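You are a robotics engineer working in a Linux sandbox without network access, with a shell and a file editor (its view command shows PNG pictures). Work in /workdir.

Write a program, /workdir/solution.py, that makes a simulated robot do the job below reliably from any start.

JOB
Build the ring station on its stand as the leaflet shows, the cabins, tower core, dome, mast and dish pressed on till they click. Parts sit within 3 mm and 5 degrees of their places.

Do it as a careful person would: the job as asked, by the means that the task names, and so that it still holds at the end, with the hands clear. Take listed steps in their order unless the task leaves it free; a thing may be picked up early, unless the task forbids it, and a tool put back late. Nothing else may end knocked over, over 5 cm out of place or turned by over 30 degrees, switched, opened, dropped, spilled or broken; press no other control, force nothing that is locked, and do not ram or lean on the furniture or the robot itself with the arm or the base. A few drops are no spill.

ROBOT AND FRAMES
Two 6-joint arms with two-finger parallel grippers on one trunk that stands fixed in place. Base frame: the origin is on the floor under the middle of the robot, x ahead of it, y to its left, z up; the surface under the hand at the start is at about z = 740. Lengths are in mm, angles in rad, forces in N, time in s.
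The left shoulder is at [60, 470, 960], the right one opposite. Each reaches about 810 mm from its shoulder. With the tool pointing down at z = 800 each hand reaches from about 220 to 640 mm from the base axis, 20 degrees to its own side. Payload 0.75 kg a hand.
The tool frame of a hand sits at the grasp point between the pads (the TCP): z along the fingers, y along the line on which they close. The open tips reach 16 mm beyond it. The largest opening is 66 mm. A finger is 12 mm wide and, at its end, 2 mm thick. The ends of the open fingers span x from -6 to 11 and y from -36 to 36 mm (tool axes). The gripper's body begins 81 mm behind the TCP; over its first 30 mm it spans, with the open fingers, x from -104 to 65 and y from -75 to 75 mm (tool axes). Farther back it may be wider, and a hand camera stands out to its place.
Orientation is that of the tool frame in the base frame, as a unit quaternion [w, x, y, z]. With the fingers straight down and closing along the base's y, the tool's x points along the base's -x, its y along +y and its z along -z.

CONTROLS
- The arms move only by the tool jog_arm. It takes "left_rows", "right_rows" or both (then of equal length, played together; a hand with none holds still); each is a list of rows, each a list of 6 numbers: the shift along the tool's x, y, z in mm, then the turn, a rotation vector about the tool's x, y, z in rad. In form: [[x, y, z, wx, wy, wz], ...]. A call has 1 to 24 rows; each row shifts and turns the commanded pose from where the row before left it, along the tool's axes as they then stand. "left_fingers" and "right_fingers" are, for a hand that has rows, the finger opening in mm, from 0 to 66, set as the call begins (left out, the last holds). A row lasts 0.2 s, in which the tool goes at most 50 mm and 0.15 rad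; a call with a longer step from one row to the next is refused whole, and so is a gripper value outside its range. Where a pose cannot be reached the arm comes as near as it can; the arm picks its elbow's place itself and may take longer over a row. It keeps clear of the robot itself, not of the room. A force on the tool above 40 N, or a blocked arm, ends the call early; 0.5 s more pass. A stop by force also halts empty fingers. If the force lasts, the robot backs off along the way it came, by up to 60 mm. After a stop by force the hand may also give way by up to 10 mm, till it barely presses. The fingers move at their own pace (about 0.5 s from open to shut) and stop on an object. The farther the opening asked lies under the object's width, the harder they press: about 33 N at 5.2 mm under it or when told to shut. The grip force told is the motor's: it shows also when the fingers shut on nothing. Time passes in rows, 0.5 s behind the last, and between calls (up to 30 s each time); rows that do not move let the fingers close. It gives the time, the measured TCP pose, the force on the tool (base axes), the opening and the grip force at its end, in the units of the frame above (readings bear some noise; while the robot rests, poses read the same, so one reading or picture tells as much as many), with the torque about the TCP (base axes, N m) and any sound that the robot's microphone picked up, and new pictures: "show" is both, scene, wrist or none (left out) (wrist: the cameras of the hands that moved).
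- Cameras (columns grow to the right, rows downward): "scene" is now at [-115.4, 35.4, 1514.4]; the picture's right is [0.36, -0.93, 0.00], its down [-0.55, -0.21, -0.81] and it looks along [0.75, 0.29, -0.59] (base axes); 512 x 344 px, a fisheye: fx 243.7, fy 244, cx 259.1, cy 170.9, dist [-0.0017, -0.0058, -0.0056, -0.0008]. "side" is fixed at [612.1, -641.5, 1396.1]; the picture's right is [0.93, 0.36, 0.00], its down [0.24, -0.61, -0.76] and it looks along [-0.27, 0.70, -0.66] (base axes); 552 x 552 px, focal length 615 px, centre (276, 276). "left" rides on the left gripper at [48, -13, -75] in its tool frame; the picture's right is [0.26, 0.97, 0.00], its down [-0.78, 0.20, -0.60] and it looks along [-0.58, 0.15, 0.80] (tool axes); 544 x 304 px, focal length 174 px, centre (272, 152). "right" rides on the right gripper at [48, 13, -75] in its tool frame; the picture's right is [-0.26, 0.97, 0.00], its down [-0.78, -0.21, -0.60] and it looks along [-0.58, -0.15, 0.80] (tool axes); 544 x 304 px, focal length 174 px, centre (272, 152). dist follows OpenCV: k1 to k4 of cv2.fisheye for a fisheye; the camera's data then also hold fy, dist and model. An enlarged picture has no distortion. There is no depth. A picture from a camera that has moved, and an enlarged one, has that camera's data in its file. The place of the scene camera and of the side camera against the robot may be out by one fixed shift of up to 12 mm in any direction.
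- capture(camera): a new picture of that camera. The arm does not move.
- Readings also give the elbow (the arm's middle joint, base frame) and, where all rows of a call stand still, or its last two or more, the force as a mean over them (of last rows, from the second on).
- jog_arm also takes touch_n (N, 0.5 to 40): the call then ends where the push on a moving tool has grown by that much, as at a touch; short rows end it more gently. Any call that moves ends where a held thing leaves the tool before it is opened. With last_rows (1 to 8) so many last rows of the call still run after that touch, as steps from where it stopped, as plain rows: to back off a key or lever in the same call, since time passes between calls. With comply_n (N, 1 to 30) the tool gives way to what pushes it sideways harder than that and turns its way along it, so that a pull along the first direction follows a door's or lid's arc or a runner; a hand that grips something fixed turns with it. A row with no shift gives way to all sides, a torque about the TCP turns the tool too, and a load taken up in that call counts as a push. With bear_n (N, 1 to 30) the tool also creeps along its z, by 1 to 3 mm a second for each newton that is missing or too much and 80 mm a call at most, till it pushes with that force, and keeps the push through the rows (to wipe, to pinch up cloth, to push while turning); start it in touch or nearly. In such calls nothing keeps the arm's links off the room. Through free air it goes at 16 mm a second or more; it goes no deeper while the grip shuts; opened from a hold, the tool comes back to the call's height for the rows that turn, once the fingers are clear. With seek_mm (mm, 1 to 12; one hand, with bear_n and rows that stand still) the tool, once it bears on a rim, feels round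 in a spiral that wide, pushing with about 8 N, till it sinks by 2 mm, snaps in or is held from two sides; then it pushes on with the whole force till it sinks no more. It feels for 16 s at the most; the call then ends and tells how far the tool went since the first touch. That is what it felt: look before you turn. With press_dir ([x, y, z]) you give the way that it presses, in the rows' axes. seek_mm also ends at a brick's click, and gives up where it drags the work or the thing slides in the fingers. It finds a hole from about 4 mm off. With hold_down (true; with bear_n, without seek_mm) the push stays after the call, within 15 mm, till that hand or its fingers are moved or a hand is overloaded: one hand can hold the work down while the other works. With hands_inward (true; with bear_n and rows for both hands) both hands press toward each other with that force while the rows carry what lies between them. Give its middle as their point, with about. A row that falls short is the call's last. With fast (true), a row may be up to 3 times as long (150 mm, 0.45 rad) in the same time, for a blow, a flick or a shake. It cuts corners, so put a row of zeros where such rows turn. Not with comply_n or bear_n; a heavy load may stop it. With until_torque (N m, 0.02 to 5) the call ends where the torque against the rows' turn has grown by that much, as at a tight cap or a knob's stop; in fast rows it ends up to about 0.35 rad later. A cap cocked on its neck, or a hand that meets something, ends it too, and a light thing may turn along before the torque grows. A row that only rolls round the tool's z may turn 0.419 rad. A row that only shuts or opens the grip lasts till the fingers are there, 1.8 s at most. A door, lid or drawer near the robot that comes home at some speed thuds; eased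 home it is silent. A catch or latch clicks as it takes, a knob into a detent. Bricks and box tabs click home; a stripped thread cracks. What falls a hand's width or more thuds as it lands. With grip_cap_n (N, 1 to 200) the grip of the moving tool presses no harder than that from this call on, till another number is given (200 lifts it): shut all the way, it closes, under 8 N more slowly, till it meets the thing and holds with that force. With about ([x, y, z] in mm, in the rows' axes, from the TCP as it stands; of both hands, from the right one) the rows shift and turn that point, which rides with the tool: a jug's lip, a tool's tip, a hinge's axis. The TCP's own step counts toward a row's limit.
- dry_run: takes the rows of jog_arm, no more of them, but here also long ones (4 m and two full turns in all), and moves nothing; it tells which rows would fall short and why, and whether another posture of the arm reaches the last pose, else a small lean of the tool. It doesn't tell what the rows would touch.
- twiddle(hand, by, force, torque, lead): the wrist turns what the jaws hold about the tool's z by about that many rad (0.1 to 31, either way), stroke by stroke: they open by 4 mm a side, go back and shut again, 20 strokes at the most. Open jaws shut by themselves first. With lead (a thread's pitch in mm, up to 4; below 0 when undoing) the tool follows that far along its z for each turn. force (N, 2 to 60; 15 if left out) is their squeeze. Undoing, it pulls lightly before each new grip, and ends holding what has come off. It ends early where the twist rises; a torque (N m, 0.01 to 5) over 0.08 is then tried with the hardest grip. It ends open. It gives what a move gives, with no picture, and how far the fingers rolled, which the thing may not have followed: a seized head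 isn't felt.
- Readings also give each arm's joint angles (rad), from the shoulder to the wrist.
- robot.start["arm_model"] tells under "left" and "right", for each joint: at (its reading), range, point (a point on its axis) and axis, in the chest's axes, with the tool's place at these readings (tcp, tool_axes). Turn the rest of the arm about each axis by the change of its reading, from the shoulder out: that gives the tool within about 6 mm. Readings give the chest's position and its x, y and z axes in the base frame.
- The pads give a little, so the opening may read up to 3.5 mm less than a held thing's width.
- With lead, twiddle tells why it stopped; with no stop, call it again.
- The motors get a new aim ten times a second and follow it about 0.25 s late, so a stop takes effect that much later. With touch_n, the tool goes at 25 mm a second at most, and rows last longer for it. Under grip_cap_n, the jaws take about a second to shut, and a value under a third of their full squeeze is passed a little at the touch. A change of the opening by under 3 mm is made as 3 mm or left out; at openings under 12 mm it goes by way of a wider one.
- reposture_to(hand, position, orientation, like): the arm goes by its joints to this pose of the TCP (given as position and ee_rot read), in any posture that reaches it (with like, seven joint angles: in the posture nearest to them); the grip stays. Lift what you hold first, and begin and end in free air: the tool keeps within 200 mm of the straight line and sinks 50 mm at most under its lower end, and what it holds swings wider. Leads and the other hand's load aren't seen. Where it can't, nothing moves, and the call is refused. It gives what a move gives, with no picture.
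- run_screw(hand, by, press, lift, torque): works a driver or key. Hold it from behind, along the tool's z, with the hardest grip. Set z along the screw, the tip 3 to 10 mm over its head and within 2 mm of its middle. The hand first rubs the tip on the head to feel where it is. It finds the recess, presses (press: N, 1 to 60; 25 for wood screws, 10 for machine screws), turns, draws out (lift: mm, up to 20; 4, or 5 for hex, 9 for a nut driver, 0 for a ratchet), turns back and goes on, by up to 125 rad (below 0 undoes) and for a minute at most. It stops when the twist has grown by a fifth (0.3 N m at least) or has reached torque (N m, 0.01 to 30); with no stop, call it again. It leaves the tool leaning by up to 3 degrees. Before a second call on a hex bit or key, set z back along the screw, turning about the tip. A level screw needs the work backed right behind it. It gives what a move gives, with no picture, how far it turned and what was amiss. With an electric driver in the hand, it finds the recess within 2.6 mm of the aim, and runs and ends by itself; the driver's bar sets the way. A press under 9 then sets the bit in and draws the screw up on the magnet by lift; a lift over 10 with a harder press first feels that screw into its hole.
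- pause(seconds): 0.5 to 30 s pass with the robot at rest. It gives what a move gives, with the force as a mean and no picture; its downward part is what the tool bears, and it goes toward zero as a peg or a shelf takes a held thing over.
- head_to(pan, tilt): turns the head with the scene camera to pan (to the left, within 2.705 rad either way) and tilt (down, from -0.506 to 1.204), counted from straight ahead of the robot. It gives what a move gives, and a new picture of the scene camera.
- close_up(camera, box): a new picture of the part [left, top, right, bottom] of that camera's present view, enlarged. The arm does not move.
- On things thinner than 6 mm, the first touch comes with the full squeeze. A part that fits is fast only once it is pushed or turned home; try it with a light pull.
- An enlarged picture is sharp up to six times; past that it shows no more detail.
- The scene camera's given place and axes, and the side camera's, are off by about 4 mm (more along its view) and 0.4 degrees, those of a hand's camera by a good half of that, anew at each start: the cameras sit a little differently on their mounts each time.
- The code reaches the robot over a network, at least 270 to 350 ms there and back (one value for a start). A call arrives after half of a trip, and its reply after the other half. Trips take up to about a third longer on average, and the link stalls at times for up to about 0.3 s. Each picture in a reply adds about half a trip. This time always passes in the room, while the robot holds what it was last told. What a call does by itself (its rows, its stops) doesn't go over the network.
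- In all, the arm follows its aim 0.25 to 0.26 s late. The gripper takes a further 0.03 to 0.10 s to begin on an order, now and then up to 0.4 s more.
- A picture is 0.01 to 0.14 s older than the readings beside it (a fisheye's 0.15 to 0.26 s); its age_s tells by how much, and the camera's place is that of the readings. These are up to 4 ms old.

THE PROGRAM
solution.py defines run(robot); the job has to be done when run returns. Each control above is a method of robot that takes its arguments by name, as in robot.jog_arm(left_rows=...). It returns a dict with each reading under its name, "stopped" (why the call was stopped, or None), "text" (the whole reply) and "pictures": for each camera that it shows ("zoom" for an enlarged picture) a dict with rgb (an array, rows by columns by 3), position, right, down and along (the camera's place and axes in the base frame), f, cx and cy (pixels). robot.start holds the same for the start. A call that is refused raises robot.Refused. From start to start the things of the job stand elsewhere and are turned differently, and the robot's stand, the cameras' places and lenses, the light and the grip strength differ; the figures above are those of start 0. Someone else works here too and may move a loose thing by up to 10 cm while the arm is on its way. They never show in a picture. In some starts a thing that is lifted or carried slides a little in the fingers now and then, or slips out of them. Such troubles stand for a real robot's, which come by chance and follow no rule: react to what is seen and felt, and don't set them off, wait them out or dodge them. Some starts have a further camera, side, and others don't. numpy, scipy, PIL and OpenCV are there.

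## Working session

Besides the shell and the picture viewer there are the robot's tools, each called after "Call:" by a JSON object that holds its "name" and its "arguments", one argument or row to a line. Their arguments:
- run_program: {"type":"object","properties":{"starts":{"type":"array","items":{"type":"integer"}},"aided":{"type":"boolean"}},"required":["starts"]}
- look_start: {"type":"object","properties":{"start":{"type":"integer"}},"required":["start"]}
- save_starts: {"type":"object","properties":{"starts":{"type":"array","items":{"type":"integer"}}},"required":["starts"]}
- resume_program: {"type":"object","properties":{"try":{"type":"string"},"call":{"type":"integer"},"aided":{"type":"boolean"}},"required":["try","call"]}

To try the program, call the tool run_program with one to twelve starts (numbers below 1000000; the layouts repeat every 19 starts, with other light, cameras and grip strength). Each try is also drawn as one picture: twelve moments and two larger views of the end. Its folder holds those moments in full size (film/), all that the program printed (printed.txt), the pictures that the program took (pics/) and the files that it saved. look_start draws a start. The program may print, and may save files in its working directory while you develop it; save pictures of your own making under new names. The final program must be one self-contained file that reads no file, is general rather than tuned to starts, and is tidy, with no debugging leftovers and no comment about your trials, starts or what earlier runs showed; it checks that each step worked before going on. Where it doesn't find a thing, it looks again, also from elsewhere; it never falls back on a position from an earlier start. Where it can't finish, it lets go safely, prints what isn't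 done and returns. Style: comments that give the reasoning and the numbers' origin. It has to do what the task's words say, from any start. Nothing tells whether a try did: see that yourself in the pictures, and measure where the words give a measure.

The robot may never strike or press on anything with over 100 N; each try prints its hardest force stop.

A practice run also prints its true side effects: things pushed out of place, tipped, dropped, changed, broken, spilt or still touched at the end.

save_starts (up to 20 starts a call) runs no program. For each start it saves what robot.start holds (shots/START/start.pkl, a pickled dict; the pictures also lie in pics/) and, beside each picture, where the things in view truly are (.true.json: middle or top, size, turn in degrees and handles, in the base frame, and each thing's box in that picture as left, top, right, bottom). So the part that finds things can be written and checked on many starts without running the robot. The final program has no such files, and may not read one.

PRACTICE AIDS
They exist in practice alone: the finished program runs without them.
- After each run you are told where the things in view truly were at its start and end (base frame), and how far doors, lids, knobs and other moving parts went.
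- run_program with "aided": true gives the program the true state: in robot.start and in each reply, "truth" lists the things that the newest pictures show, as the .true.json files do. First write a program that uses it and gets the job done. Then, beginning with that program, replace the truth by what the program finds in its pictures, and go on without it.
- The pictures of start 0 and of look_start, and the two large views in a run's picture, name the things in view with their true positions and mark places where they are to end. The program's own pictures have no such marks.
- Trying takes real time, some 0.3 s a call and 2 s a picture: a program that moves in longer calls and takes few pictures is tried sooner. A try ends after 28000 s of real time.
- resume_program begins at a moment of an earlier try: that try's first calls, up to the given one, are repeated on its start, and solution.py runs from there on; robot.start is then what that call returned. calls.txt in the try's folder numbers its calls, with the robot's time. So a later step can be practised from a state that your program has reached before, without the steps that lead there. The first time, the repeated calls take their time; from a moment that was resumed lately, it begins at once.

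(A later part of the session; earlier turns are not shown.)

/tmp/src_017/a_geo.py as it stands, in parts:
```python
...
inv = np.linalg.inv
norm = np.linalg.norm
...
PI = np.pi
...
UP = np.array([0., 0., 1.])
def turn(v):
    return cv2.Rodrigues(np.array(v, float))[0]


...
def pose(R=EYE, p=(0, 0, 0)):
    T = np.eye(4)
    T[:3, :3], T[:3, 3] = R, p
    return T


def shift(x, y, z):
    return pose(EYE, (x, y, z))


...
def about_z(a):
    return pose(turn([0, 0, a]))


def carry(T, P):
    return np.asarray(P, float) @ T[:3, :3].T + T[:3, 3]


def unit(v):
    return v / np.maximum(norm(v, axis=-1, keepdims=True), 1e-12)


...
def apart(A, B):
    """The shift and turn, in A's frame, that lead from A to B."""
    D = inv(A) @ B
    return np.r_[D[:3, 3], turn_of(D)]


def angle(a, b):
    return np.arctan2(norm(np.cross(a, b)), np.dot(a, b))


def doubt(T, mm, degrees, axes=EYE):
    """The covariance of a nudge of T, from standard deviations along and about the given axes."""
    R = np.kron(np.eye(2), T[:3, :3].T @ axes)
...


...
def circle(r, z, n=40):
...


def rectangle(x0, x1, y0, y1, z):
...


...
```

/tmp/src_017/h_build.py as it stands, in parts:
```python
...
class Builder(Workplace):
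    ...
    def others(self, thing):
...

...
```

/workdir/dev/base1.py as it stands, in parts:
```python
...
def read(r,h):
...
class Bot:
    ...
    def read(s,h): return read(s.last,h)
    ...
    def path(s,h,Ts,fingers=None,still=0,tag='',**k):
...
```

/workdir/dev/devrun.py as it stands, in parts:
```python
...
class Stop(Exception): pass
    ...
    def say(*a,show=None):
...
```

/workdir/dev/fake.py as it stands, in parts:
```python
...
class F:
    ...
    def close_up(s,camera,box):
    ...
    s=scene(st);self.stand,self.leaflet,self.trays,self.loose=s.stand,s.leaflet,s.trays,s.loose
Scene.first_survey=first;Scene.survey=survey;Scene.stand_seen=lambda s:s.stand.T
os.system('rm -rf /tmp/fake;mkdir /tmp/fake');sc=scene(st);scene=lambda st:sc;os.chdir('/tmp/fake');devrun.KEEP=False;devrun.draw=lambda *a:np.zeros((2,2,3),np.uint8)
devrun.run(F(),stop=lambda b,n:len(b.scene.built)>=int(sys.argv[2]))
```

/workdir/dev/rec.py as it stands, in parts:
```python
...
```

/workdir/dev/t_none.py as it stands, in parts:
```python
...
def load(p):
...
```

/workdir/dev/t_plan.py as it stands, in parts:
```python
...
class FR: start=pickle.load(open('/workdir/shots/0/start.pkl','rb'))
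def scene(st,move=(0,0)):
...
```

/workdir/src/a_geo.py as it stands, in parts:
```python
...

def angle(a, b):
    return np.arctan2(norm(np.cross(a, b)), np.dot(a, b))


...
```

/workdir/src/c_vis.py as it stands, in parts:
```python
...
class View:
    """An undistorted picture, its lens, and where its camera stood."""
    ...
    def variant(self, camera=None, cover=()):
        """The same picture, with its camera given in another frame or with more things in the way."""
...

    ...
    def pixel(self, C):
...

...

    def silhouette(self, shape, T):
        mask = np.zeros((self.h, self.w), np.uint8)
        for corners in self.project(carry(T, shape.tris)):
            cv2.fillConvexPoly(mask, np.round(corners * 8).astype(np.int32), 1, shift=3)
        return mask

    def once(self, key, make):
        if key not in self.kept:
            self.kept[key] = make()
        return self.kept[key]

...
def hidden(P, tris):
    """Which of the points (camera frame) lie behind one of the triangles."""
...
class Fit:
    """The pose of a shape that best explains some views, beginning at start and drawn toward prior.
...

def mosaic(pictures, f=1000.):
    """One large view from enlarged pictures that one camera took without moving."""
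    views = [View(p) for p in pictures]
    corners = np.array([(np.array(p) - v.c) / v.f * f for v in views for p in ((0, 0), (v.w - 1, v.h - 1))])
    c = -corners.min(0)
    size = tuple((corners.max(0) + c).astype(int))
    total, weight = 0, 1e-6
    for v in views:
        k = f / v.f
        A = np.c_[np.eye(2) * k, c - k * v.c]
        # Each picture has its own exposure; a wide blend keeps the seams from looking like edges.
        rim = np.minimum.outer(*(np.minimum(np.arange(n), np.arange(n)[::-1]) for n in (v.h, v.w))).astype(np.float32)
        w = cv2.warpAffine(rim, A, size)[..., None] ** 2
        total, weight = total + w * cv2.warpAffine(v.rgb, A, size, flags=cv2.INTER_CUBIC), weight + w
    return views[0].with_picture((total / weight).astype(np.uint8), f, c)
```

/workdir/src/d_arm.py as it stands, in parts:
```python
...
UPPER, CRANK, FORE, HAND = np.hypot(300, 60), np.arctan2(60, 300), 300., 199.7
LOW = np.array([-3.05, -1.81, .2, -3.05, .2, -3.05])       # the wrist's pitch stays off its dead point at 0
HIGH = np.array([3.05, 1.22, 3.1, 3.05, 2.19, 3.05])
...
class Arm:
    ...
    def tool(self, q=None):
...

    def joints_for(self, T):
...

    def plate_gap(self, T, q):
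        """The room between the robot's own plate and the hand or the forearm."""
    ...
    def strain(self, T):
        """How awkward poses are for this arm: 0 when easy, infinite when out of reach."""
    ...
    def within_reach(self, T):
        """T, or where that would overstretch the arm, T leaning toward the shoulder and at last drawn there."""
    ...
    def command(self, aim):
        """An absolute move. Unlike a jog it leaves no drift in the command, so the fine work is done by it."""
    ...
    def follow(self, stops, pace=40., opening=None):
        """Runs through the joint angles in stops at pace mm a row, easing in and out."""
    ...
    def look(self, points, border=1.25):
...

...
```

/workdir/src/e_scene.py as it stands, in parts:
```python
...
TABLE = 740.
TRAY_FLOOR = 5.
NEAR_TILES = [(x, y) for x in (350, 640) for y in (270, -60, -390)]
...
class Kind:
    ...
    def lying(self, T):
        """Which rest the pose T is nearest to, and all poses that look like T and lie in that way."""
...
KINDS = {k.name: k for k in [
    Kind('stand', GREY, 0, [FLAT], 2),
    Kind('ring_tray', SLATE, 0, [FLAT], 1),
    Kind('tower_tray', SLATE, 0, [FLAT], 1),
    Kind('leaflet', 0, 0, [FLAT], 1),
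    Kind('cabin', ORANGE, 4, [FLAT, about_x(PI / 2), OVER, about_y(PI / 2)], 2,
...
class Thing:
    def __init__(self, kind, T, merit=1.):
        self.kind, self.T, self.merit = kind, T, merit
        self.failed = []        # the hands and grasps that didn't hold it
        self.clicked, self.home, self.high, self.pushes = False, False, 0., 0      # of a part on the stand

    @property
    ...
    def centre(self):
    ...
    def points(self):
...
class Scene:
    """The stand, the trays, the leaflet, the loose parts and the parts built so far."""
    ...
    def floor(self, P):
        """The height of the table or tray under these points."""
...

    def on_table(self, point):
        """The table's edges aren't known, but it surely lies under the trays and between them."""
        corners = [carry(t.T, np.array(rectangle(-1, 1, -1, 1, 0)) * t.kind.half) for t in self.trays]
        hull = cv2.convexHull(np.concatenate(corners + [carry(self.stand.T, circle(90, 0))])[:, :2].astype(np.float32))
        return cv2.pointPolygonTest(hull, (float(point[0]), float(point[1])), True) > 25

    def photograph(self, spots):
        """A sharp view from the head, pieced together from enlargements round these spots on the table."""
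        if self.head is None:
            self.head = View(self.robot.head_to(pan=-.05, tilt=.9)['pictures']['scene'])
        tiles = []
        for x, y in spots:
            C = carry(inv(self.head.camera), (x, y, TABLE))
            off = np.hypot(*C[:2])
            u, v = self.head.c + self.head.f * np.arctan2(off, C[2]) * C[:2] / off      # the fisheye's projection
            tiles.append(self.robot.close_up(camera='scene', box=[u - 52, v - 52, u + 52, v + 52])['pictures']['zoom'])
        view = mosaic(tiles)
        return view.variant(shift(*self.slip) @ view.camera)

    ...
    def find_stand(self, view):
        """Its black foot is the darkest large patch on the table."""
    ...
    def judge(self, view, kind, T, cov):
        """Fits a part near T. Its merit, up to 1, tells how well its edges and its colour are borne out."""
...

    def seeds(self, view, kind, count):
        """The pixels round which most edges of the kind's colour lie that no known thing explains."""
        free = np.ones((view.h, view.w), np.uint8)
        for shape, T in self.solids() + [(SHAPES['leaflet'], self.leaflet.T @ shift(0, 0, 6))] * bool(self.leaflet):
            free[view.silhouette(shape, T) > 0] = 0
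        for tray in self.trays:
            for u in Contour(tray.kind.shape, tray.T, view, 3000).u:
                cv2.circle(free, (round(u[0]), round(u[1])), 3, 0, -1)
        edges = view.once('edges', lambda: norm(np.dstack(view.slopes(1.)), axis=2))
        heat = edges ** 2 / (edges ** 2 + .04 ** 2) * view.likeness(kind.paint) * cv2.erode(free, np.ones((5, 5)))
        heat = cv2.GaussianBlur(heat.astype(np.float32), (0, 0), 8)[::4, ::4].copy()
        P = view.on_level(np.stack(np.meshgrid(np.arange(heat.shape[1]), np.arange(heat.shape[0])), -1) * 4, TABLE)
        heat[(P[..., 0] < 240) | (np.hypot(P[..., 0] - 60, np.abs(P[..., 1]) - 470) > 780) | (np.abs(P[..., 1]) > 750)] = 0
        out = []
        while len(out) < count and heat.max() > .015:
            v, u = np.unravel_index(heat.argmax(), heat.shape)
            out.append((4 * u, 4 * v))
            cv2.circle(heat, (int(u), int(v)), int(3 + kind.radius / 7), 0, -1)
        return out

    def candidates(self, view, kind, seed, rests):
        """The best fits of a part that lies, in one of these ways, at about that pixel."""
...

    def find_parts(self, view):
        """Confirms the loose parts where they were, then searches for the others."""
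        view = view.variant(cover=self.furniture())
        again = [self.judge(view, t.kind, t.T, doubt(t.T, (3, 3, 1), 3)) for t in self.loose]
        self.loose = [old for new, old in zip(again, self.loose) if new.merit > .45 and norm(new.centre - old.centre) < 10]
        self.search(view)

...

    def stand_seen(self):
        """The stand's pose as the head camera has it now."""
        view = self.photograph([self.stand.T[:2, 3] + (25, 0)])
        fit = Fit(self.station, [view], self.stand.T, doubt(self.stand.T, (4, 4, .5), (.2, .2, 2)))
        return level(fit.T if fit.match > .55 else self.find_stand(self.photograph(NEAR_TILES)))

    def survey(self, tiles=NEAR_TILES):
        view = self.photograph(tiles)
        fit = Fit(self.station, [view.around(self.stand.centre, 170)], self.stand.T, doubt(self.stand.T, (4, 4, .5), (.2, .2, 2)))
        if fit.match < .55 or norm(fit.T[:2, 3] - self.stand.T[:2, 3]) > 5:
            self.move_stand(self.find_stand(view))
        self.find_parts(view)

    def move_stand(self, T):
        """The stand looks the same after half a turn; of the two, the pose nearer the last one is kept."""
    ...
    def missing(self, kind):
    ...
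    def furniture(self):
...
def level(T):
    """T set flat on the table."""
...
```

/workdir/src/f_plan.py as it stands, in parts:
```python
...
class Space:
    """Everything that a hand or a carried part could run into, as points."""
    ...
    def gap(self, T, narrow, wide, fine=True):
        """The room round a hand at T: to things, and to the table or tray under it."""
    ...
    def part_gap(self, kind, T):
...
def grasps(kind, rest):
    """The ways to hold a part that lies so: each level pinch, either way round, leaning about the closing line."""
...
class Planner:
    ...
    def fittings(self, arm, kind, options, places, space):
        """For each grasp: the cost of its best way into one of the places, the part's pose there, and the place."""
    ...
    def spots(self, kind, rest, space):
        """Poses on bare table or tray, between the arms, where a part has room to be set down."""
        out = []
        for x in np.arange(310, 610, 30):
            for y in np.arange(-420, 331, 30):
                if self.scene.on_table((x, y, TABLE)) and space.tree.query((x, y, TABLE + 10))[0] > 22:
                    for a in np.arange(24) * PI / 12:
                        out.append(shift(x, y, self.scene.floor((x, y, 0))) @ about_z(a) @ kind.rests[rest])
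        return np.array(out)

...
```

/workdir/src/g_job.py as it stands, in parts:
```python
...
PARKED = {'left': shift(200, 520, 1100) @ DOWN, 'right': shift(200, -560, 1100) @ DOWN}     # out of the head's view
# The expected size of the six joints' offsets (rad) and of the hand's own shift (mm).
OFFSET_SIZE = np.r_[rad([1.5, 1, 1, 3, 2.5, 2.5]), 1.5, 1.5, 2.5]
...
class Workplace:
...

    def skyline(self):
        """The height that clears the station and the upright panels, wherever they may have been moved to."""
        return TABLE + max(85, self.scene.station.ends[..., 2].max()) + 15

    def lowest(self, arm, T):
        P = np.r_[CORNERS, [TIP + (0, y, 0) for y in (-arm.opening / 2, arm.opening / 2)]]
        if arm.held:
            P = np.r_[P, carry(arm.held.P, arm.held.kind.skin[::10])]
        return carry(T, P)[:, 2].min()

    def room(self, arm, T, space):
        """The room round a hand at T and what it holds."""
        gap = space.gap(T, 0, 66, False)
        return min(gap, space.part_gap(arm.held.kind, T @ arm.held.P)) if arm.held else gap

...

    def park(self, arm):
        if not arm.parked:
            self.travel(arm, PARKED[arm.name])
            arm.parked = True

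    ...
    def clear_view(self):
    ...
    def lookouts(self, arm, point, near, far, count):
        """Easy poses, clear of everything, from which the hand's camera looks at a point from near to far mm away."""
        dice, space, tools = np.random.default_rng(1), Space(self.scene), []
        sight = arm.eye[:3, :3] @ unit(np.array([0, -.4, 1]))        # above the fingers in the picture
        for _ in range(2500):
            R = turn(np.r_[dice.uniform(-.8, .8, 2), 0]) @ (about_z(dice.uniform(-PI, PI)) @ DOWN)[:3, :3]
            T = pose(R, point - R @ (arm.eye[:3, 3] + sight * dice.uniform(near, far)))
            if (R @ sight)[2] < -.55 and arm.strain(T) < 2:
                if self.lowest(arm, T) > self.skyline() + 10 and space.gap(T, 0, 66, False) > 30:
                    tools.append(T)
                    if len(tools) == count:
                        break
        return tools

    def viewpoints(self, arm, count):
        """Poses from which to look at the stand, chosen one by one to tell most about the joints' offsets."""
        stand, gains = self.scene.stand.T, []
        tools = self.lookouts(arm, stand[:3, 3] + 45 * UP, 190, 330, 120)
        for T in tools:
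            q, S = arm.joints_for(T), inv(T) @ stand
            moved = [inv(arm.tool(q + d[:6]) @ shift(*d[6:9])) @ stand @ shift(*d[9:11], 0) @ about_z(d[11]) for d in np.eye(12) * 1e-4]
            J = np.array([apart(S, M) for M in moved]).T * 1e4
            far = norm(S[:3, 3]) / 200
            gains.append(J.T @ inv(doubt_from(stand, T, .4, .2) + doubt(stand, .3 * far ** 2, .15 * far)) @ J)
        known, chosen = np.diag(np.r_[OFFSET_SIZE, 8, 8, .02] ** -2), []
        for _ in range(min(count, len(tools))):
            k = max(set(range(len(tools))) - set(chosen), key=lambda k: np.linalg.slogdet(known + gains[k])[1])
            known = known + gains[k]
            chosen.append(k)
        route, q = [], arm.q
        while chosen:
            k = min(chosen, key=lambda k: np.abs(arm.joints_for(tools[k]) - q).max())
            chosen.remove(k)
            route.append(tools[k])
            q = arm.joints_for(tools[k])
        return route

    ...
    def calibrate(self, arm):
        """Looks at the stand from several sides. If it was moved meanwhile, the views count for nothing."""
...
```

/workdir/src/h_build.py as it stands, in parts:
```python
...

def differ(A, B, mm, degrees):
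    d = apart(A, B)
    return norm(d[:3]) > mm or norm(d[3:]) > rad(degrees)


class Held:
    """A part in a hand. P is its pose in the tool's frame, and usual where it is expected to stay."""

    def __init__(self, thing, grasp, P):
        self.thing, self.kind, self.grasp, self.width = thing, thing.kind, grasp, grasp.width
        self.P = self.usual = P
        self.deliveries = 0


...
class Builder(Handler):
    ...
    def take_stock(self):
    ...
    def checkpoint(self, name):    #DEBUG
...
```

View /tmp/m.png

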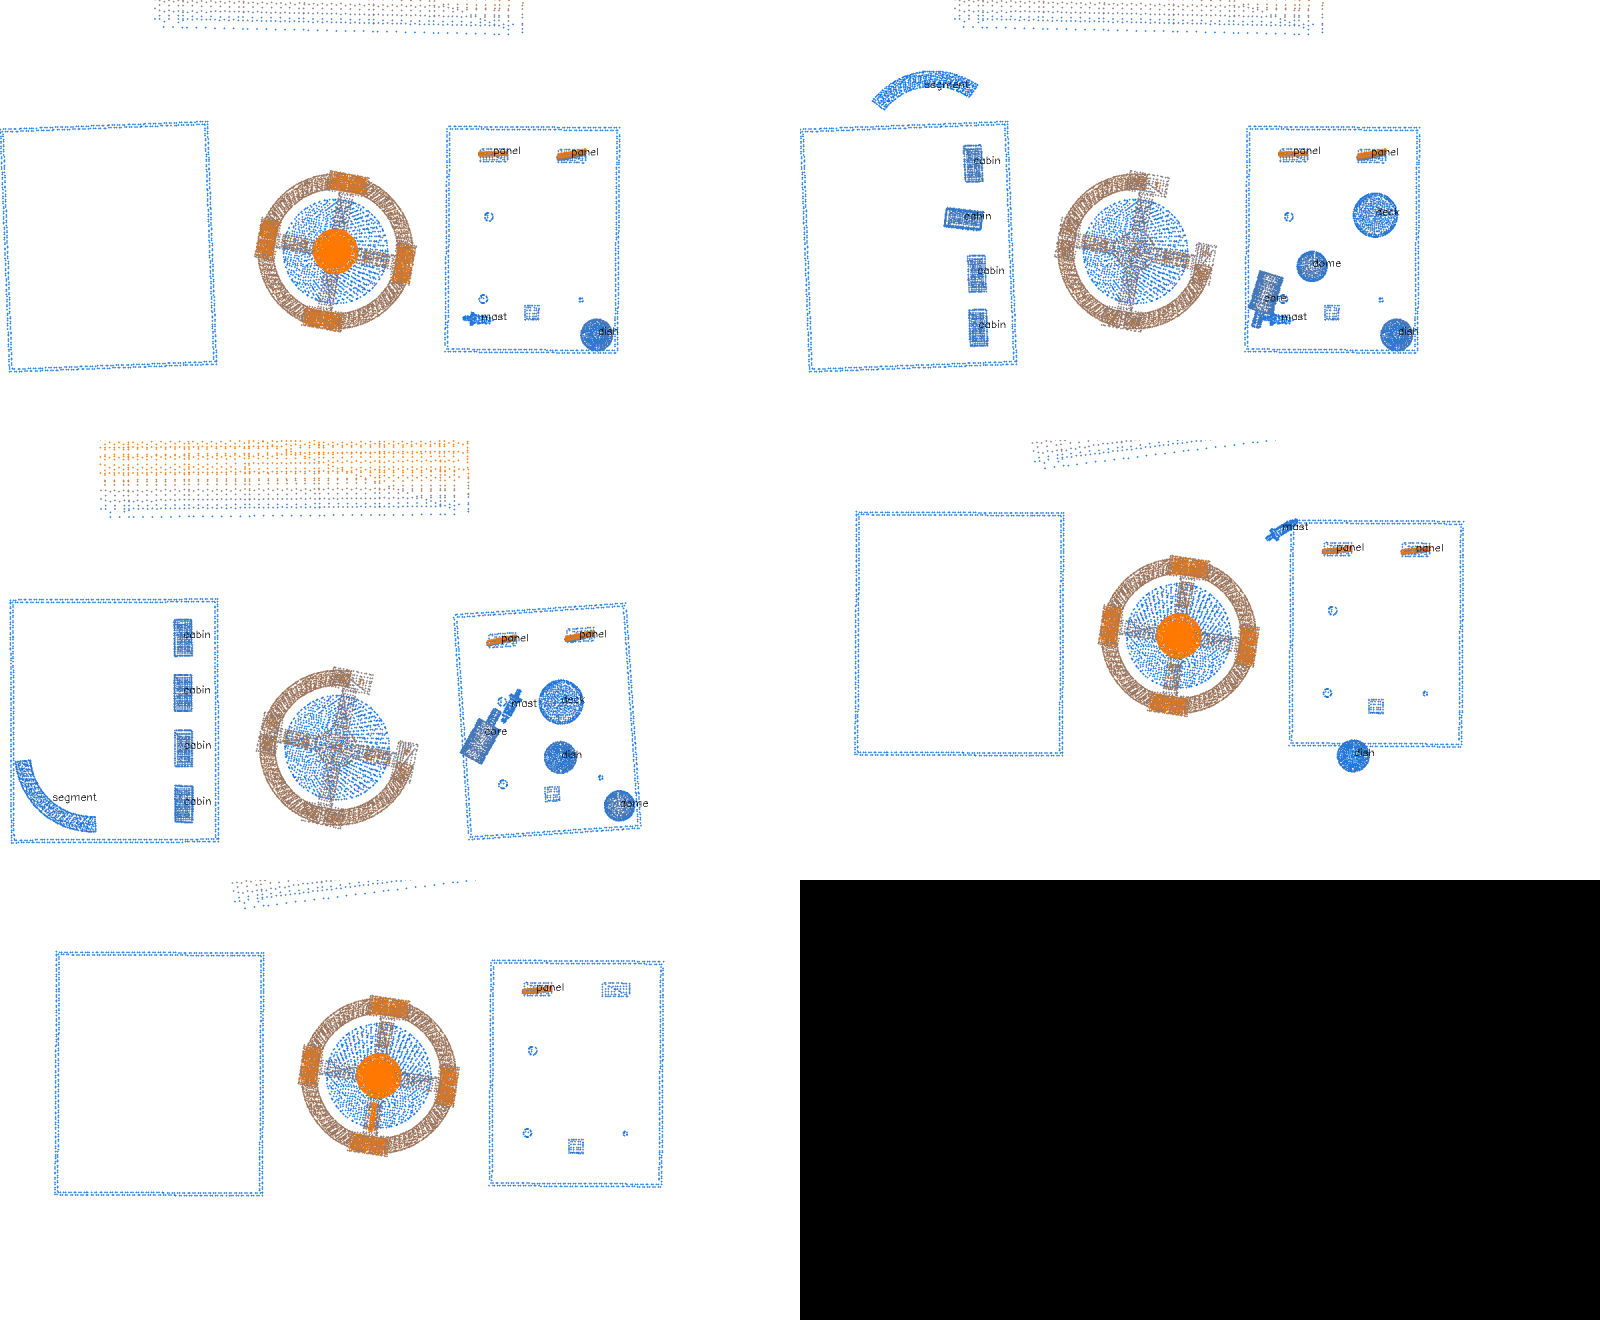

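```bash
cd /workdir/dev; cat > t_pan.py <<'E'
from t_none import *
from t_plan import FR
arms=[Arm(FR,'left'),Arm(FR,'right')]
sc,name,places=pickle.load(open('/tmp/none_7_panel.pkl','rb'));P=Planner(sc,arms);t=sc.loose[-1] if sc.loose[-1].kind.name=='panel' else [x for x in sc.loose if x.kind.name=='panel'][0]
print(t.T.round(2));a=arms[1];sp=Space(sc,t);opts=grasps(t.kind,0)
for f,g in zip(P.fittings(a,t.kind,opts,places,sp),opts):
    if np.isfinite(f[0]):
        T=t.kind.lying(t.T)[1]@g.G
        print('%.1f'%f[0],g.width,carry(g.G,TIP).round(),(f[1]@g.G)[:3,2].round(2),'pick strain',a.strain(T).round(1),[round(sp.gap(x,g.width+1,g.opening),1) for x in T],a.joints_for(T).round(1).tolist())
E
python3 t_pan.py
```

```text
[[  -0.09   -1.      0.02  594.94]
 [   1.     -0.09   -0.03 -244.98]
 [   0.03    0.01    1.    745.05]
 [   0.      0.      0.      1.  ]]
8.6 32 [ 0. -4. 70.] [ 0.14  0.93 -0.34] pick strain [inf inf] [np.float64(19.8), np.float64(-28.7)] [[0.5, 0.7, 1.9, -2.5, 0.7, 2.8], [0.3, 1.5, 0.2, 0.5, 2.7, -2.7]]
7.3 32 [ 0. -4. 69.] [ 0.13  0.88 -0.45] pick strain [inf inf] [np.float64(19.8), np.float64(-15.4)] [[0.5, 0.7, 1.9, -2.4, 0.6, 2.7], [0.3, 1.4, 0.2, 0.4, 2.6, -2.7]]
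6.1 32 [ 0. -3. 69.] [ 0.12  0.82 -0.56] pick strain [inf inf] [np.float64(23.1), np.float64(1.7)] [[0.5, 0.6, 1.8, -2.2, 0.4, 2.5], [0.3, 1.4, 0.2, 0.3, 2.5, -2.8]]
1.4 32 [ 0.  3. 68.] [ 0.11  0.75 -0.66] pick strain [inf inf] [np.float64(-5.2), np.float64(25.3)] [[0.3, 1.4, 0.2, 0.3, 2.4, 0.3], [0.5, 0.6, 1.8, -1.7, 0.3, -1.1]]
1.7 32 [ 0.  3. 69.] [ 0.12  0.82 -0.56] pick strain [inf inf] [np.float64(-12.9), np.float64(21.6)] [[0.3, 1.4, 0.2, 0.3, 2.5, 0.4], [0.5, 0.6, 1.8, -2.2, 0.4, -0.6]]
2.3 32 [ 0.  4. 69.] [ 0.13  0.88 -0.45] pick strain [inf inf] [np.float64(-18.7), np.float64(14.8)] [[0.3, 1.4, 0.2, 0.4, 2.6, 0.4], [0.5, 0.7, 1.9, -2.4, 0.6, -0.4]]
8.6 32 [ 0.  4. 70.] [ 0.14  0.93 -0.34] pick strain [inf inf] [np.float64(-28.7), np.float64(19.8)] [[0.3, 1.5, 0.2, 0.5, 2.7, -2.7], [0.5, 0.7, 1.9, -2.5, 0.7, 2.8]]
7.3 32 [ 0.  4. 69.] [ 0.13  0.88 -0.45] pick strain [inf inf] [np.float64(-15.4), np.float64(19.8)] [[0.3, 1.4, 0.2, 0.4, 2.6, -2.7], [0.5, 0.7, 1.9, -2.4, 0.6, 2.7]]
6.1 32 [ 0.  3. 69.] [ 0.12  0.82 -0.56] pick strain [inf inf] [np.float64(1.7), np.float64(23.1)] [[0.3, 1.4, 0.2, 0.3, 2.5, -2.8], [0.5, 0.6, 1.8, -2.2, 0.4, 2.5]]
1.4 32 [ 0. -3. 68.] [ 0.11  0.75 -0.66] pick strain [inf inf] [np.float64(25.3), np.float64(-5.2)] [[0.5, 0.6, 1.8, -1.7, 0.3, -1.1], [0.3, 1.4, 0.2, 0.3, 2.4, 0.3]]
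1.7 32 [ 0. -3. 69.] [ 0.12  0.82 -0.56] pick strain [inf inf] [np.float64(21.6), np.float64(-12.9)] [[0.5, 0.6, 1.8, -2.2, 0.4, -0.6], [0.3, 1.4, 0.2, 0.3, 2.5, 0.4]]
2.3 32 [ 0. -4. 69.] [ 0.13  0.88 -0.45] pick strain [inf inf] [np.float64(14.8), np.float64(-18.7)] [[0.5, 0.7, 1.9, -2.4, 0.6, -0.4], [0.3, 1.4, 0.2, 0.4, 2.6, 0.4]]
9.4 32 [ 0. -5. 58.] [ 0.14  0.93 -0.34] pick strain [inf inf] [np.float64(19.8), np.float64(-31.4)] [[0.5, 0.7, 1.9, -2.5, 0.7, 2.9], [0.3, 1.5, 0.2, 0.5, 2.6, -2.7]]
7.8 32 [ 0. -4. 58.] [ 0.13  0.88 -0.45] pick strain [inf inf] [np.float64(19.8), np.float64(-18.8)] [[0.5, 0.7, 1.9, -2.4, 0.6, 2.7], [0.3, 1.5, 0.2, 0.4, 2.6, -2.7]]
2.6 32 [ 0.  4. 57.] [ 0.12  0.82 -0.56] pick strain [inf inf] [np.float64(-17.3), np.float64(19.8)] [[0.3, 1.4, 0.2, 0.3, 2.5, 0.4], [0.5, 0.7, 1.8, -2.2, 0.4, -0.6]]
3.6 32 [ 0.  4. 58.] [ 0.13  0.88 -0.45] pick strain [inf inf] [np.float64(-22.4), np.float64(3.3)] [[0.3, 1.5, 0.2, 0.4, 2.6, 0.4], [0.5, 0.7, 1.9, -2.4, 0.6, -0.4]]
9.4 32 [ 0.  5. 58.] [ 0.14  0.93 -0.34] pick strain [inf inf] [np.float64(-31.4), np.float64(19.8)] [[0.3, 1.5, 0.2, 0.5, 2.6, -2.7], [0.5, 0.7, 1.9, -2.5, 0.7, 2.9]]
7.8 32 [ 0.  4. 58.] [ 0.13  0.88 -0.45] pick strain [inf inf] [np.float64(-18.8), np.float64(19.8)] [[0.3, 1.5, 0.2, 0.4, 2.6, -2.7], [0.5, 0.7, 1.9, -2.4, 0.6, 2.7]]
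2.6 32 [ 0. -4. 57.] [ 0.12  0.82 -0.56] pick strain [inf inf] [np.float64(19.8), np.float64(-17.3)] [[0.5, 0.7, 1.8, -2.2, 0.4, -0.6], [0.3, 1.4, 0.2, 0.3, 2.5, 0.4]]
3.6 32 [ 0. -4. 58.] [ 0.13  0.88 -0.45] pick strain [inf inf] [np.float64(3.3), np.float64(-22.4)] [[0.5, 0.7, 1.9, -2.4, 0.6, -0.4], [0.3, 1.5, 0.2, 0.4, 2.6, 0.4]]
```

```bash
cd /workdir; python3 - <<'E'
def sub(p,a,b,cnt=1):
    s=open(p).read();assert a in s,(p,a);open(p,'w').write(s.replace(a,b,cnt))
def between(p,a,b,new):
    s=open(p).read();i=s.index(a);j=s.index(b,i) if b else len(s);open(p,'w').write(s[:i]+new+s[j:])
# ---- vision
p='src/c_vis.py'
sub(p,'''def mosaic(pictures, f=1000.):
    """One large view from enlarged pictures that one camera took without moving."""
    views = [View(p) for p in pictures]
''','''def mosaic(views, f):
    """One large view, of focal length f, from enlarged pictures that one camera took without moving."""
''')
sub(p,'''        total, weight = total + w * cv2.warpAffine(v.rgb, A, size, flags=cv2.INTER_CUBIC), weight + w
''','''        rgb = cv2.GaussianBlur(v.rgb, (0, 0), .4 / k) if k < .7 else v.rgb
        total, weight = total + w * cv2.warpAffine(rgb, A, size, flags=cv2.INTER_CUBIC), weight + w
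''')
between(p,'    def silhouette','    def once','''    def mask(self, tris):
        """The pixels that these triangles (camera frame) cover."""
        mask = np.zeros((self.h, self.w), np.uint8)
        for corners in self.pixel(tris[tris[:, :, 2].min(1) > 1]):
            cv2.fillConvexPoly(mask, np.round(corners * 8).astype(np.int32), 1, shift=3)
        return mask

    def silhouette(self, shape, T):
        return self.mask(carry(inv(self.camera) @ T, shape.tris))

    def shows(self, points):
        """The share of these points that is in the picture and not covered."""
        C = carry(inv(self.camera), points)
        u = self.pixel(C)
        inside = (u > 0).all(1) & (u < (self.w, self.h)).all(1) & (C[:, 2] > 5)
        return (~hidden(C[inside], self.cover)).sum() / len(C)

''')
# ---- scene
p='src/e_scene.py'
sub(p,'''        self.failed = []        # the hands and grasps that didn't hold it
''','''        self.failed = []        # the hands and grasps that didn't hold it
        self.relays = 0         # how often it has been set down
''')
between(p,'    def on_table','    def photograph','''    def inland(self, point):
        """How far a point lies inside the area that trays and stand span. That is surely table; its edges aren't known."""
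        corners = [carry(t.T, np.array(rectangle(-1, 1, -1, 1, 0)) * t.kind.half) for t in self.trays]
        hull = cv2.convexHull(np.concatenate(corners + [carry(self.stand.T, circle(90, 0))])[:, :2].astype(np.float32))
        return cv2.pointPolygonTest(hull, (float(point[0]), float(point[1])), True)

    def holders(self):
        """The poses of panels that stand in the tower tray's two holders."""
        return [t.T @ shift(97, y, TRAY_FLOOR + 1) @ about_z(PI / 2) for t in self.trays if t.kind.name == 'tower_tray' for y in (-45, 45)]

    def holder_of(self, kind, T):
        near = [H for H in self.holders() if kind.name == 'panel' and norm(carry(H, kind.middle) - carry(T, kind.middle)) < 20]
        return near[0] if near else None

    def resting(self, kind, T):
        """T set flat on the table or tray, in the way of lying that it is nearest to."""
        holder = self.holder_of(kind, T)
        if holder is not None:
            return holder
        rest, (T, *_) = kind.lying(T)
        up, middle = T[:3, :3] @ kind.rests[rest][2, :3], carry(T, kind.middle)
        R = turn(unit(np.cross(up, UP)) * angle(up, UP)) @ T[:3, :3]
        return pose(R, (*middle[:2], self.floor(middle) + carry(kind.rests[rest], kind.middle)[2])) @ shift(*-kind.middle)

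''')
sub(p,'''            tiles.append(self.robot.close_up(camera='scene', box=[u - 52, v - 52, u + 52, v + 52])['pictures']['zoom'])
        view = mosaic(tiles)
''','''            tiles.append(View(self.robot.close_up(camera='scene', box=[u - 52, v - 52, u + 52, v + 52])['pictures']['zoom']))
        view = mosaic(tiles, 1000.)      # about a pixel to the millimetre, which the search is made for
''')
sub(p,'''        free = np.ones((view.h, view.w), np.uint8)
''','''        free = 1 - view.mask(view.cover[view.cover[:, :, 2].max(1) < 150])       # the hand's own fingers
''')
sub(p,'''        out = []
        while len(out) < count and heat.max() > .015:
            v, u = np.unravel_index(heat.argmax(), heat.shape)
            out.append((4 * u, 4 * v))
''','''        out = []
        while len(out) < count and heat.max() > .015:
            v, u = np.unravel_index(heat.argmax(), heat.shape)
            out += [(4 * u, 4 * v)] * (self.inland(P[v, u]) > -within)
''')
sub(p,'def seeds(self, view, kind, count):','def seeds(self, view, kind, count, within):')
between(p,'    def find_parts','    def stand_seen','''    def find_parts(self, view, within=170):
        """Confirms the trays and the loose parts in a view, then searches up to within mm outside them for the other parts."""
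        for tray in self.trays:
            fit = Fit(tray.kind.shape, [view], tray.T, doubt(tray.T, (5, 5, .5), (.2, .2, 2)))
            if fit.match > .5 and view.shows(tray.points()[::50] + 12 * UP) > .7:
                tray.T = level(fit.T)
        view = view.variant(cover=self.furniture())
        for thing in self.loose[:]:
            if view.shows(thing.points()[::10] + 3 * UP) > .7:
                new = self.judge(view, thing.kind, thing.T, doubt(thing.T, (5, 5, 1), (2, 2, 5)))
                if new.merit > .4 and norm(new.centre - thing.centre) < 14:
                    thing.T = new.T
                else:
                    self.loose.remove(thing)
        # Clear matches in the usual way of lying are taken first, so that they can't be mistaken for others.
        for most_rests, least_merit in ((1, .5), (4, .4)):
            for kind in (k for k in KINDS.values() if self.missing(k)):
                if kind.name == 'panel' and most_rests == 1:
                    found, least = [self.judge(view, kind, H, doubt(H, (3, 3, .5), 1)) for H in self.holders()], .35
                else:
                    seeds, least = self.seeds(view, kind, 2 + 3 * self.missing(kind), within), least_merit
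                    found = [t for seed in seeds for t in self.candidates(view, kind, seed, kind.rests[:most_rests])]
                for thing in sorted(found, key=lambda t: -t.merit):
                    mistaken = any(t.kind is kind and norm(t.centre - thing.centre) < 12 for t in self.phantoms)
                    if thing.merit > least and self.missing(kind) and not mistaken and not any(map(thing.overlaps, self.loose)):
                        self.loose.append(thing)

''')
sub(p,'''    def survey(self, tiles=NEAR_TILES):''','''    def survey(self, tiles=NEAR_TILES, within=170):''')
sub(p,'''            self.move_stand(self.find_stand(view))
        self.find_parts(view)''','''            self.move_stand(self.find_stand(view))
        self.find_parts(view, within)''')
sub('src/f_plan.py','self.scene.on_table((x, y, TABLE)) and','self.scene.inland((x, y)) > 25 and')
# ---- travel, scan
p='src/g_job.py'
between(p,'    def skyline','    def lowest','''    def skyline(self):
        """The height that clears the station, wherever it may have been moved to."""
        return TABLE + self.scene.station.ends[..., 2].max() + 15

''')
between(p,'    def room(','    def park','''    def room(self, arm, q, space):
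        """The room round a hand and what it holds."""
        T = arm.tool(q)
        gaps = [arm.plate_gap(T, q), space.gap(T, 0, 66, False)]
        return min(gaps + [space.part_gap(arm.held.kind, T @ arm.held.P)] if arm.held else gaps)

    def raised(self, arm, q, height, ahead=0):
        """The joint angles q with the hand's lowest point brought to that height; the wrist stays as it is if it can't follow."""
        T = arm.tool(q)
        high = arm.joints_for(arm.within_reach(shift(ahead, 0, height - self.lowest(arm, T)) @ T))
        if high[4] < LOW[4] or np.abs(high - q)[3:].max() > 1.2:
            high[3:] = q[3:]
        return np.clip(high, LOW, HIGH)

    def route(self, arm, goal):
        """Stops on the way to goal: just over the skyline, so that a part that slips doesn't fall far, and round what is higher."""
        space = Space(self.scene)
        heights = [max(self.skyline(), self.lowest(arm, arm.tool(q))) for q in (arm.q, goal)]
        ends = [self.raised(arm, q, height) for q, height in zip((arm.q, goal), heights)]
        step = apart(*map(arm.tool, ends))
        count = int(max(norm(step[:3]) / 40, np.abs(ends[1] - ends[0]).max() / .3)) + 2
        stops = []
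        for k, (q, height) in enumerate(zip(np.linspace(*ends, count), np.linspace(*heights, count))):
            options = []
            for ahead, up in DETOURS if 0 < k < count - 1 else DETOURS[:2]:
                stop = self.raised(arm, q, height + up, ahead)
                options.append((min(self.room(arm, stop, space), 18), stop))
                if options[-1][0] == 18:
                    break
            stops.append(max(options, key=lambda o: o[0])[1])
        return stops

    def travel(self, arm, T, opening=None):
        for other in self.arms:
            if other is not arm and T is not PARKED[arm.name]:
                self.park(other)
        goal, arm.parked = np.clip(arm.joints_for(arm.within_reach(T)), LOW, HIGH), False
        direct = self.scene.stand is None or not differ(arm.tool(), T, 60, 17)
        arm.follow([goal] if direct else self.route(arm, goal) + [goal], 25 if arm.held else 40, opening)
        arm.command(arm.aim)        # a long run of jogs leaves the command some mm off

''')
sub(p,'''# The expected size of the six''','''# Ways (mm ahead and up) to shift a stop on a route when the leaflet, a panel or the robot's plate is too near.
DETOURS = [(0, 0), (0, 25), (-25, 0), (25, 0), (0, 50), (-50, 10), (50, 10), (0, 90), (-80, 40), (50, 90), (0, 150), (-120, 80)]
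# The expected size of the six''')
sub(p,'''self.skyline() + 10 and space.gap(T, 0, 66, False) > 30''','''self.skyline() + 30 and space.gap(T, 0, 66, False) > 30''')
sub(p,'''    def viewpoints(self''','''    def scan(self, arm, point):
        """Searches the table round a point from straight above, where the hand's camera sees more than the head's."""
        def camera(T):
            return (T @ arm.eye)[:3, 3]
        tools = self.lookouts(arm, point, 380, 480, 60)
        if tools:
            self.travel(arm, min(tools, key=lambda T: angle(camera(T) - point, UP) + .05 * arm.strain(T)), 66)
            tiles = [arm.look(point + (x, y, 0) + circle(135, 0, 8), 1) for x in (-95, 95) for y in (-95, 95)]
            view = mosaic(tiles, camera(arm.tool())[2] - TABLE)
            self.scene.find_parts(view)
            say('scan', len(self.scene.loose), [(t.kind.name[:4], round(float(t.merit), 2)) for t in self.scene.loose], show=(view, [(t.kind.shape, t.T) for t in self.scene.loose + self.scene.trays]))    #DEBUG

    def viewpoints(self''')
s=open('src/h_build.py').read()
d=s[s.index('def differ'):s.index('class Held')]
sub('src/h_build.py',d,'')
sub('src/a_geo.py','def angle(a, b):',d+'def angle(a, b):')
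sub('src/d_arm.py','LOW = np.array([-3.05, -1.81, .2, -3.05, .2, -3.05]) ','LOW = np.array([-3.05, -1.81, .2, -3.05, .1, -3.05]) ')
E
cat > solution.py <<'E'
import sys; sys.path[:0]=['/workdir/src','/workdir/dev']
import devrun,pickle
from h_build import *
def hook(b,R):
    b.take_stock();R.say('head',[(t.kind.name[:4],round(float(t.merit),2),t.centre.round()) for t in b.scene.loose])
    for arm,tray in zip(b.arms,b.scene.trays):
        for _ in range(3):
            try:
                if not arm.calibrated: b.calibrate(arm)
            except Trouble as e: R.say('TROUBLE',e)
    b.checkpoint('x')
    for arm,tray in zip(b.arms,b.scene.trays): b.scan(arm,tray.T[:3,3])
    b.clear_view()
    b.checkpoint('x')
def run(robot): devrun.run(robot,hook=hook)
E
cd dev; python3 - <<'E'
p='/workdir/dev/fake.py';s=open(p).read()
s=s.replace("Scene.first_survey=first;","Scene.first_survey=first;Scene.find_parts=survey;")
s=s.replace("devrun.run(F(),","sys.path.insert(0,'/workdir');import solution\ndevrun.run(F(),hook=solution.hook if len(sys.argv)>3 else None,")
open(p,'w').write(s)
E
time python3 fake.py 0 16 h; grep -v '   >' /tmp/fake/log.txt | cut -c1-160 | tail -8
```

```text
  84.4 #47 calibrate right match 0.90 [-0.   -0.    0.    0.    0.   -2.98]
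  90.8 #50 calibrate right match 0.90 [ 0.   -0.    0.    0.    0.   -2.98]
 101.1 #53 stand moved [ 0.52  0.62  0.    0.    0.   -0.13] [-0.91 -0.06 -0.17  1.61  0.37 -8.75] [-0.5   1.    1.18] [25.68 26.04  0.  ] [0. 0. 0.]
 101.1 #53 == checkpoint x 0 cpu 5
 106.8 #59 scan 15 [('cabi', 1.0), ('cabi', 1.0), ('cabi', 1.0), ('cabi', 1.0), ('segm', 1.0), ('segm', 1.0), ('segm', 1.0), ('segm', 1.0), ('deck', 1.0), ('dis
 122.4 #68 scan 15 [('cabi', 1.0), ('cabi', 1.0), ('cabi', 1.0), ('cabi', 1.0), ('segm', 1.0), ('segm', 1.0), ('segm', 1.0), ('segm', 1.0), ('deck', 1.0), ('dis
 132.4 #71 == checkpoint x 0 cpu 5
 132.4 #71 end cpu 5 mem 151
real	0m5.494s
user	0m5.344s
sys	0m0.075s
```

```bash
cd /workdir; wc -l src/*.py dev/*.py; cat solution.py; cat dev/devrun.py
```

```text
   195 src/a_geo.py
   118 src/b_models.py
   296 src/c_vis.py
   277 src/d_arm.py
   321 src/e_scene.py
   296 src/f_plan.py
   190 src/g_job.py
   421 src/h_build.py
    45 dev/base0.py
    74 dev/base1.py
    29 dev/calib_fit.py
    27 dev/calib_obs.py
    28 dev/col.py
    38 dev/collect.py
    37 dev/devrun.py
    39 dev/dims.py
    22 dev/dims2.py
    34 dev/dv.py
    40 dev/fake.py
    47 dev/fit0.py
   263 dev/geo.py
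    33 dev/kin.py
    12 dev/kp.py
     8 dev/lag.py
     9 dev/lag2.py
    91 dev/models.py
    16 dev/plot.py
    19 dev/rec.py
    18 dev/t_dbg.py
    15 dev/t_dbg2.py
    19 dev/t_fit.py
    15 dev/t_mos.py
    26 dev/t_none.py
    22 dev/t_none2.py
     9 dev/t_pan.py
    24 dev/t_plan.py
     9 dev/t_press.py
    11 dev/t_press2.py
     8 dev/t_press3.py
    12 dev/t_press4.py
     9 dev/t_st.py
    17 dev/t_st2.py
    13 dev/t_sur.py
    17 dev/t_tray.py
  3269 total
import sys; sys.path[:0]=['/workdir/src','/workdir/dev']
import devrun,pickle
from h_build import *
def hook(b,R):
    b.take_stock();R.say('head',[(t.kind.name[:4],round(float(t.merit),2),t.centre.round()) for t in b.scene.loose])
    for arm,tray in zip(b.arms,b.scene.trays):
        for _ in range(3):
            try:
                if not arm.calibrated: b.calibrate(arm)
            except Trouble as e: R.say('TROUBLE',e)
    b.checkpoint('x')
    for arm,tray in zip(b.arms,b.scene.trays): b.scan(arm,tray.T[:3,3])
    b.clear_view()
    b.checkpoint('x')
def run(robot): devrun.run(robot,hook=hook)
"""dev only: runs the Builder with logging, overlays and checkpoints"""
from dv import *
import h_build, g_job, traceback, glob, copyreg
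from h_build import *
from rec import Rec
class Stop(Exception): pass
copyreg.pickle(Kind,lambda k:(kind_of,(k.name,)))
def kind_of(n): return KINDS[n]
def run(robot,stop=None,resume=None,hook=None,most=6):
    R=Rec(robot);os.makedirs('dbg',exist_ok=True);Builder.MOST_TROUBLES=most
    def say(*a,show=None):
        R.say(*a)
        if show:
            v,items=show
            cv2.imwrite('dbg/%04d_%s.jpg'%(R.n,a[0]),draw(v,items,2),[1,80])
            w=v.variant();w.kept={};w.cover=w.cover.astype(np.float32);pickle.dump((w,items),open('dbg/%04d_%s.pkl'%(R.n,a[0]),'wb')) if KEEP else None
    h_build.say=g_job.say=say
    def wire(b,r):
        b.robot=b.scene.robot=r
        for a in b.arms: a.robot=r;a.reply={k:v for k,v in a.reply.items() if k!='pictures'}
    def checkpoint(b,name):
        wire(b,None);pickle.dump(b,open('ck%d.pkl'%R.n,'wb'));wire(b,R);R.say('== checkpoint',name,len(b.scene.built),'cpu %.0f'%time.process_time())
        if stop and stop(b,name): raise Stop
    Builder.checkpoint=checkpoint
    try:
        if resume:
            b=pickle.load(open(resume,'rb'));wire(b,R);R.n=int(resume.split('ck')[-1][:-4])
            b.scene.set_built(b.scene.built)
        else:
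            b=Builder(R)
        if hook: hook(b,R)
        else: b.build()
    except Stop: pass
    except Exception: R.say(traceback.format_exc());print(traceback.format_exc()[-600:])
    import resource
    R.say('end cpu %.0f mem %.0f'%(time.process_time(),resource.getrusage(0).ru_maxrss/1024))
KEEP=True
```

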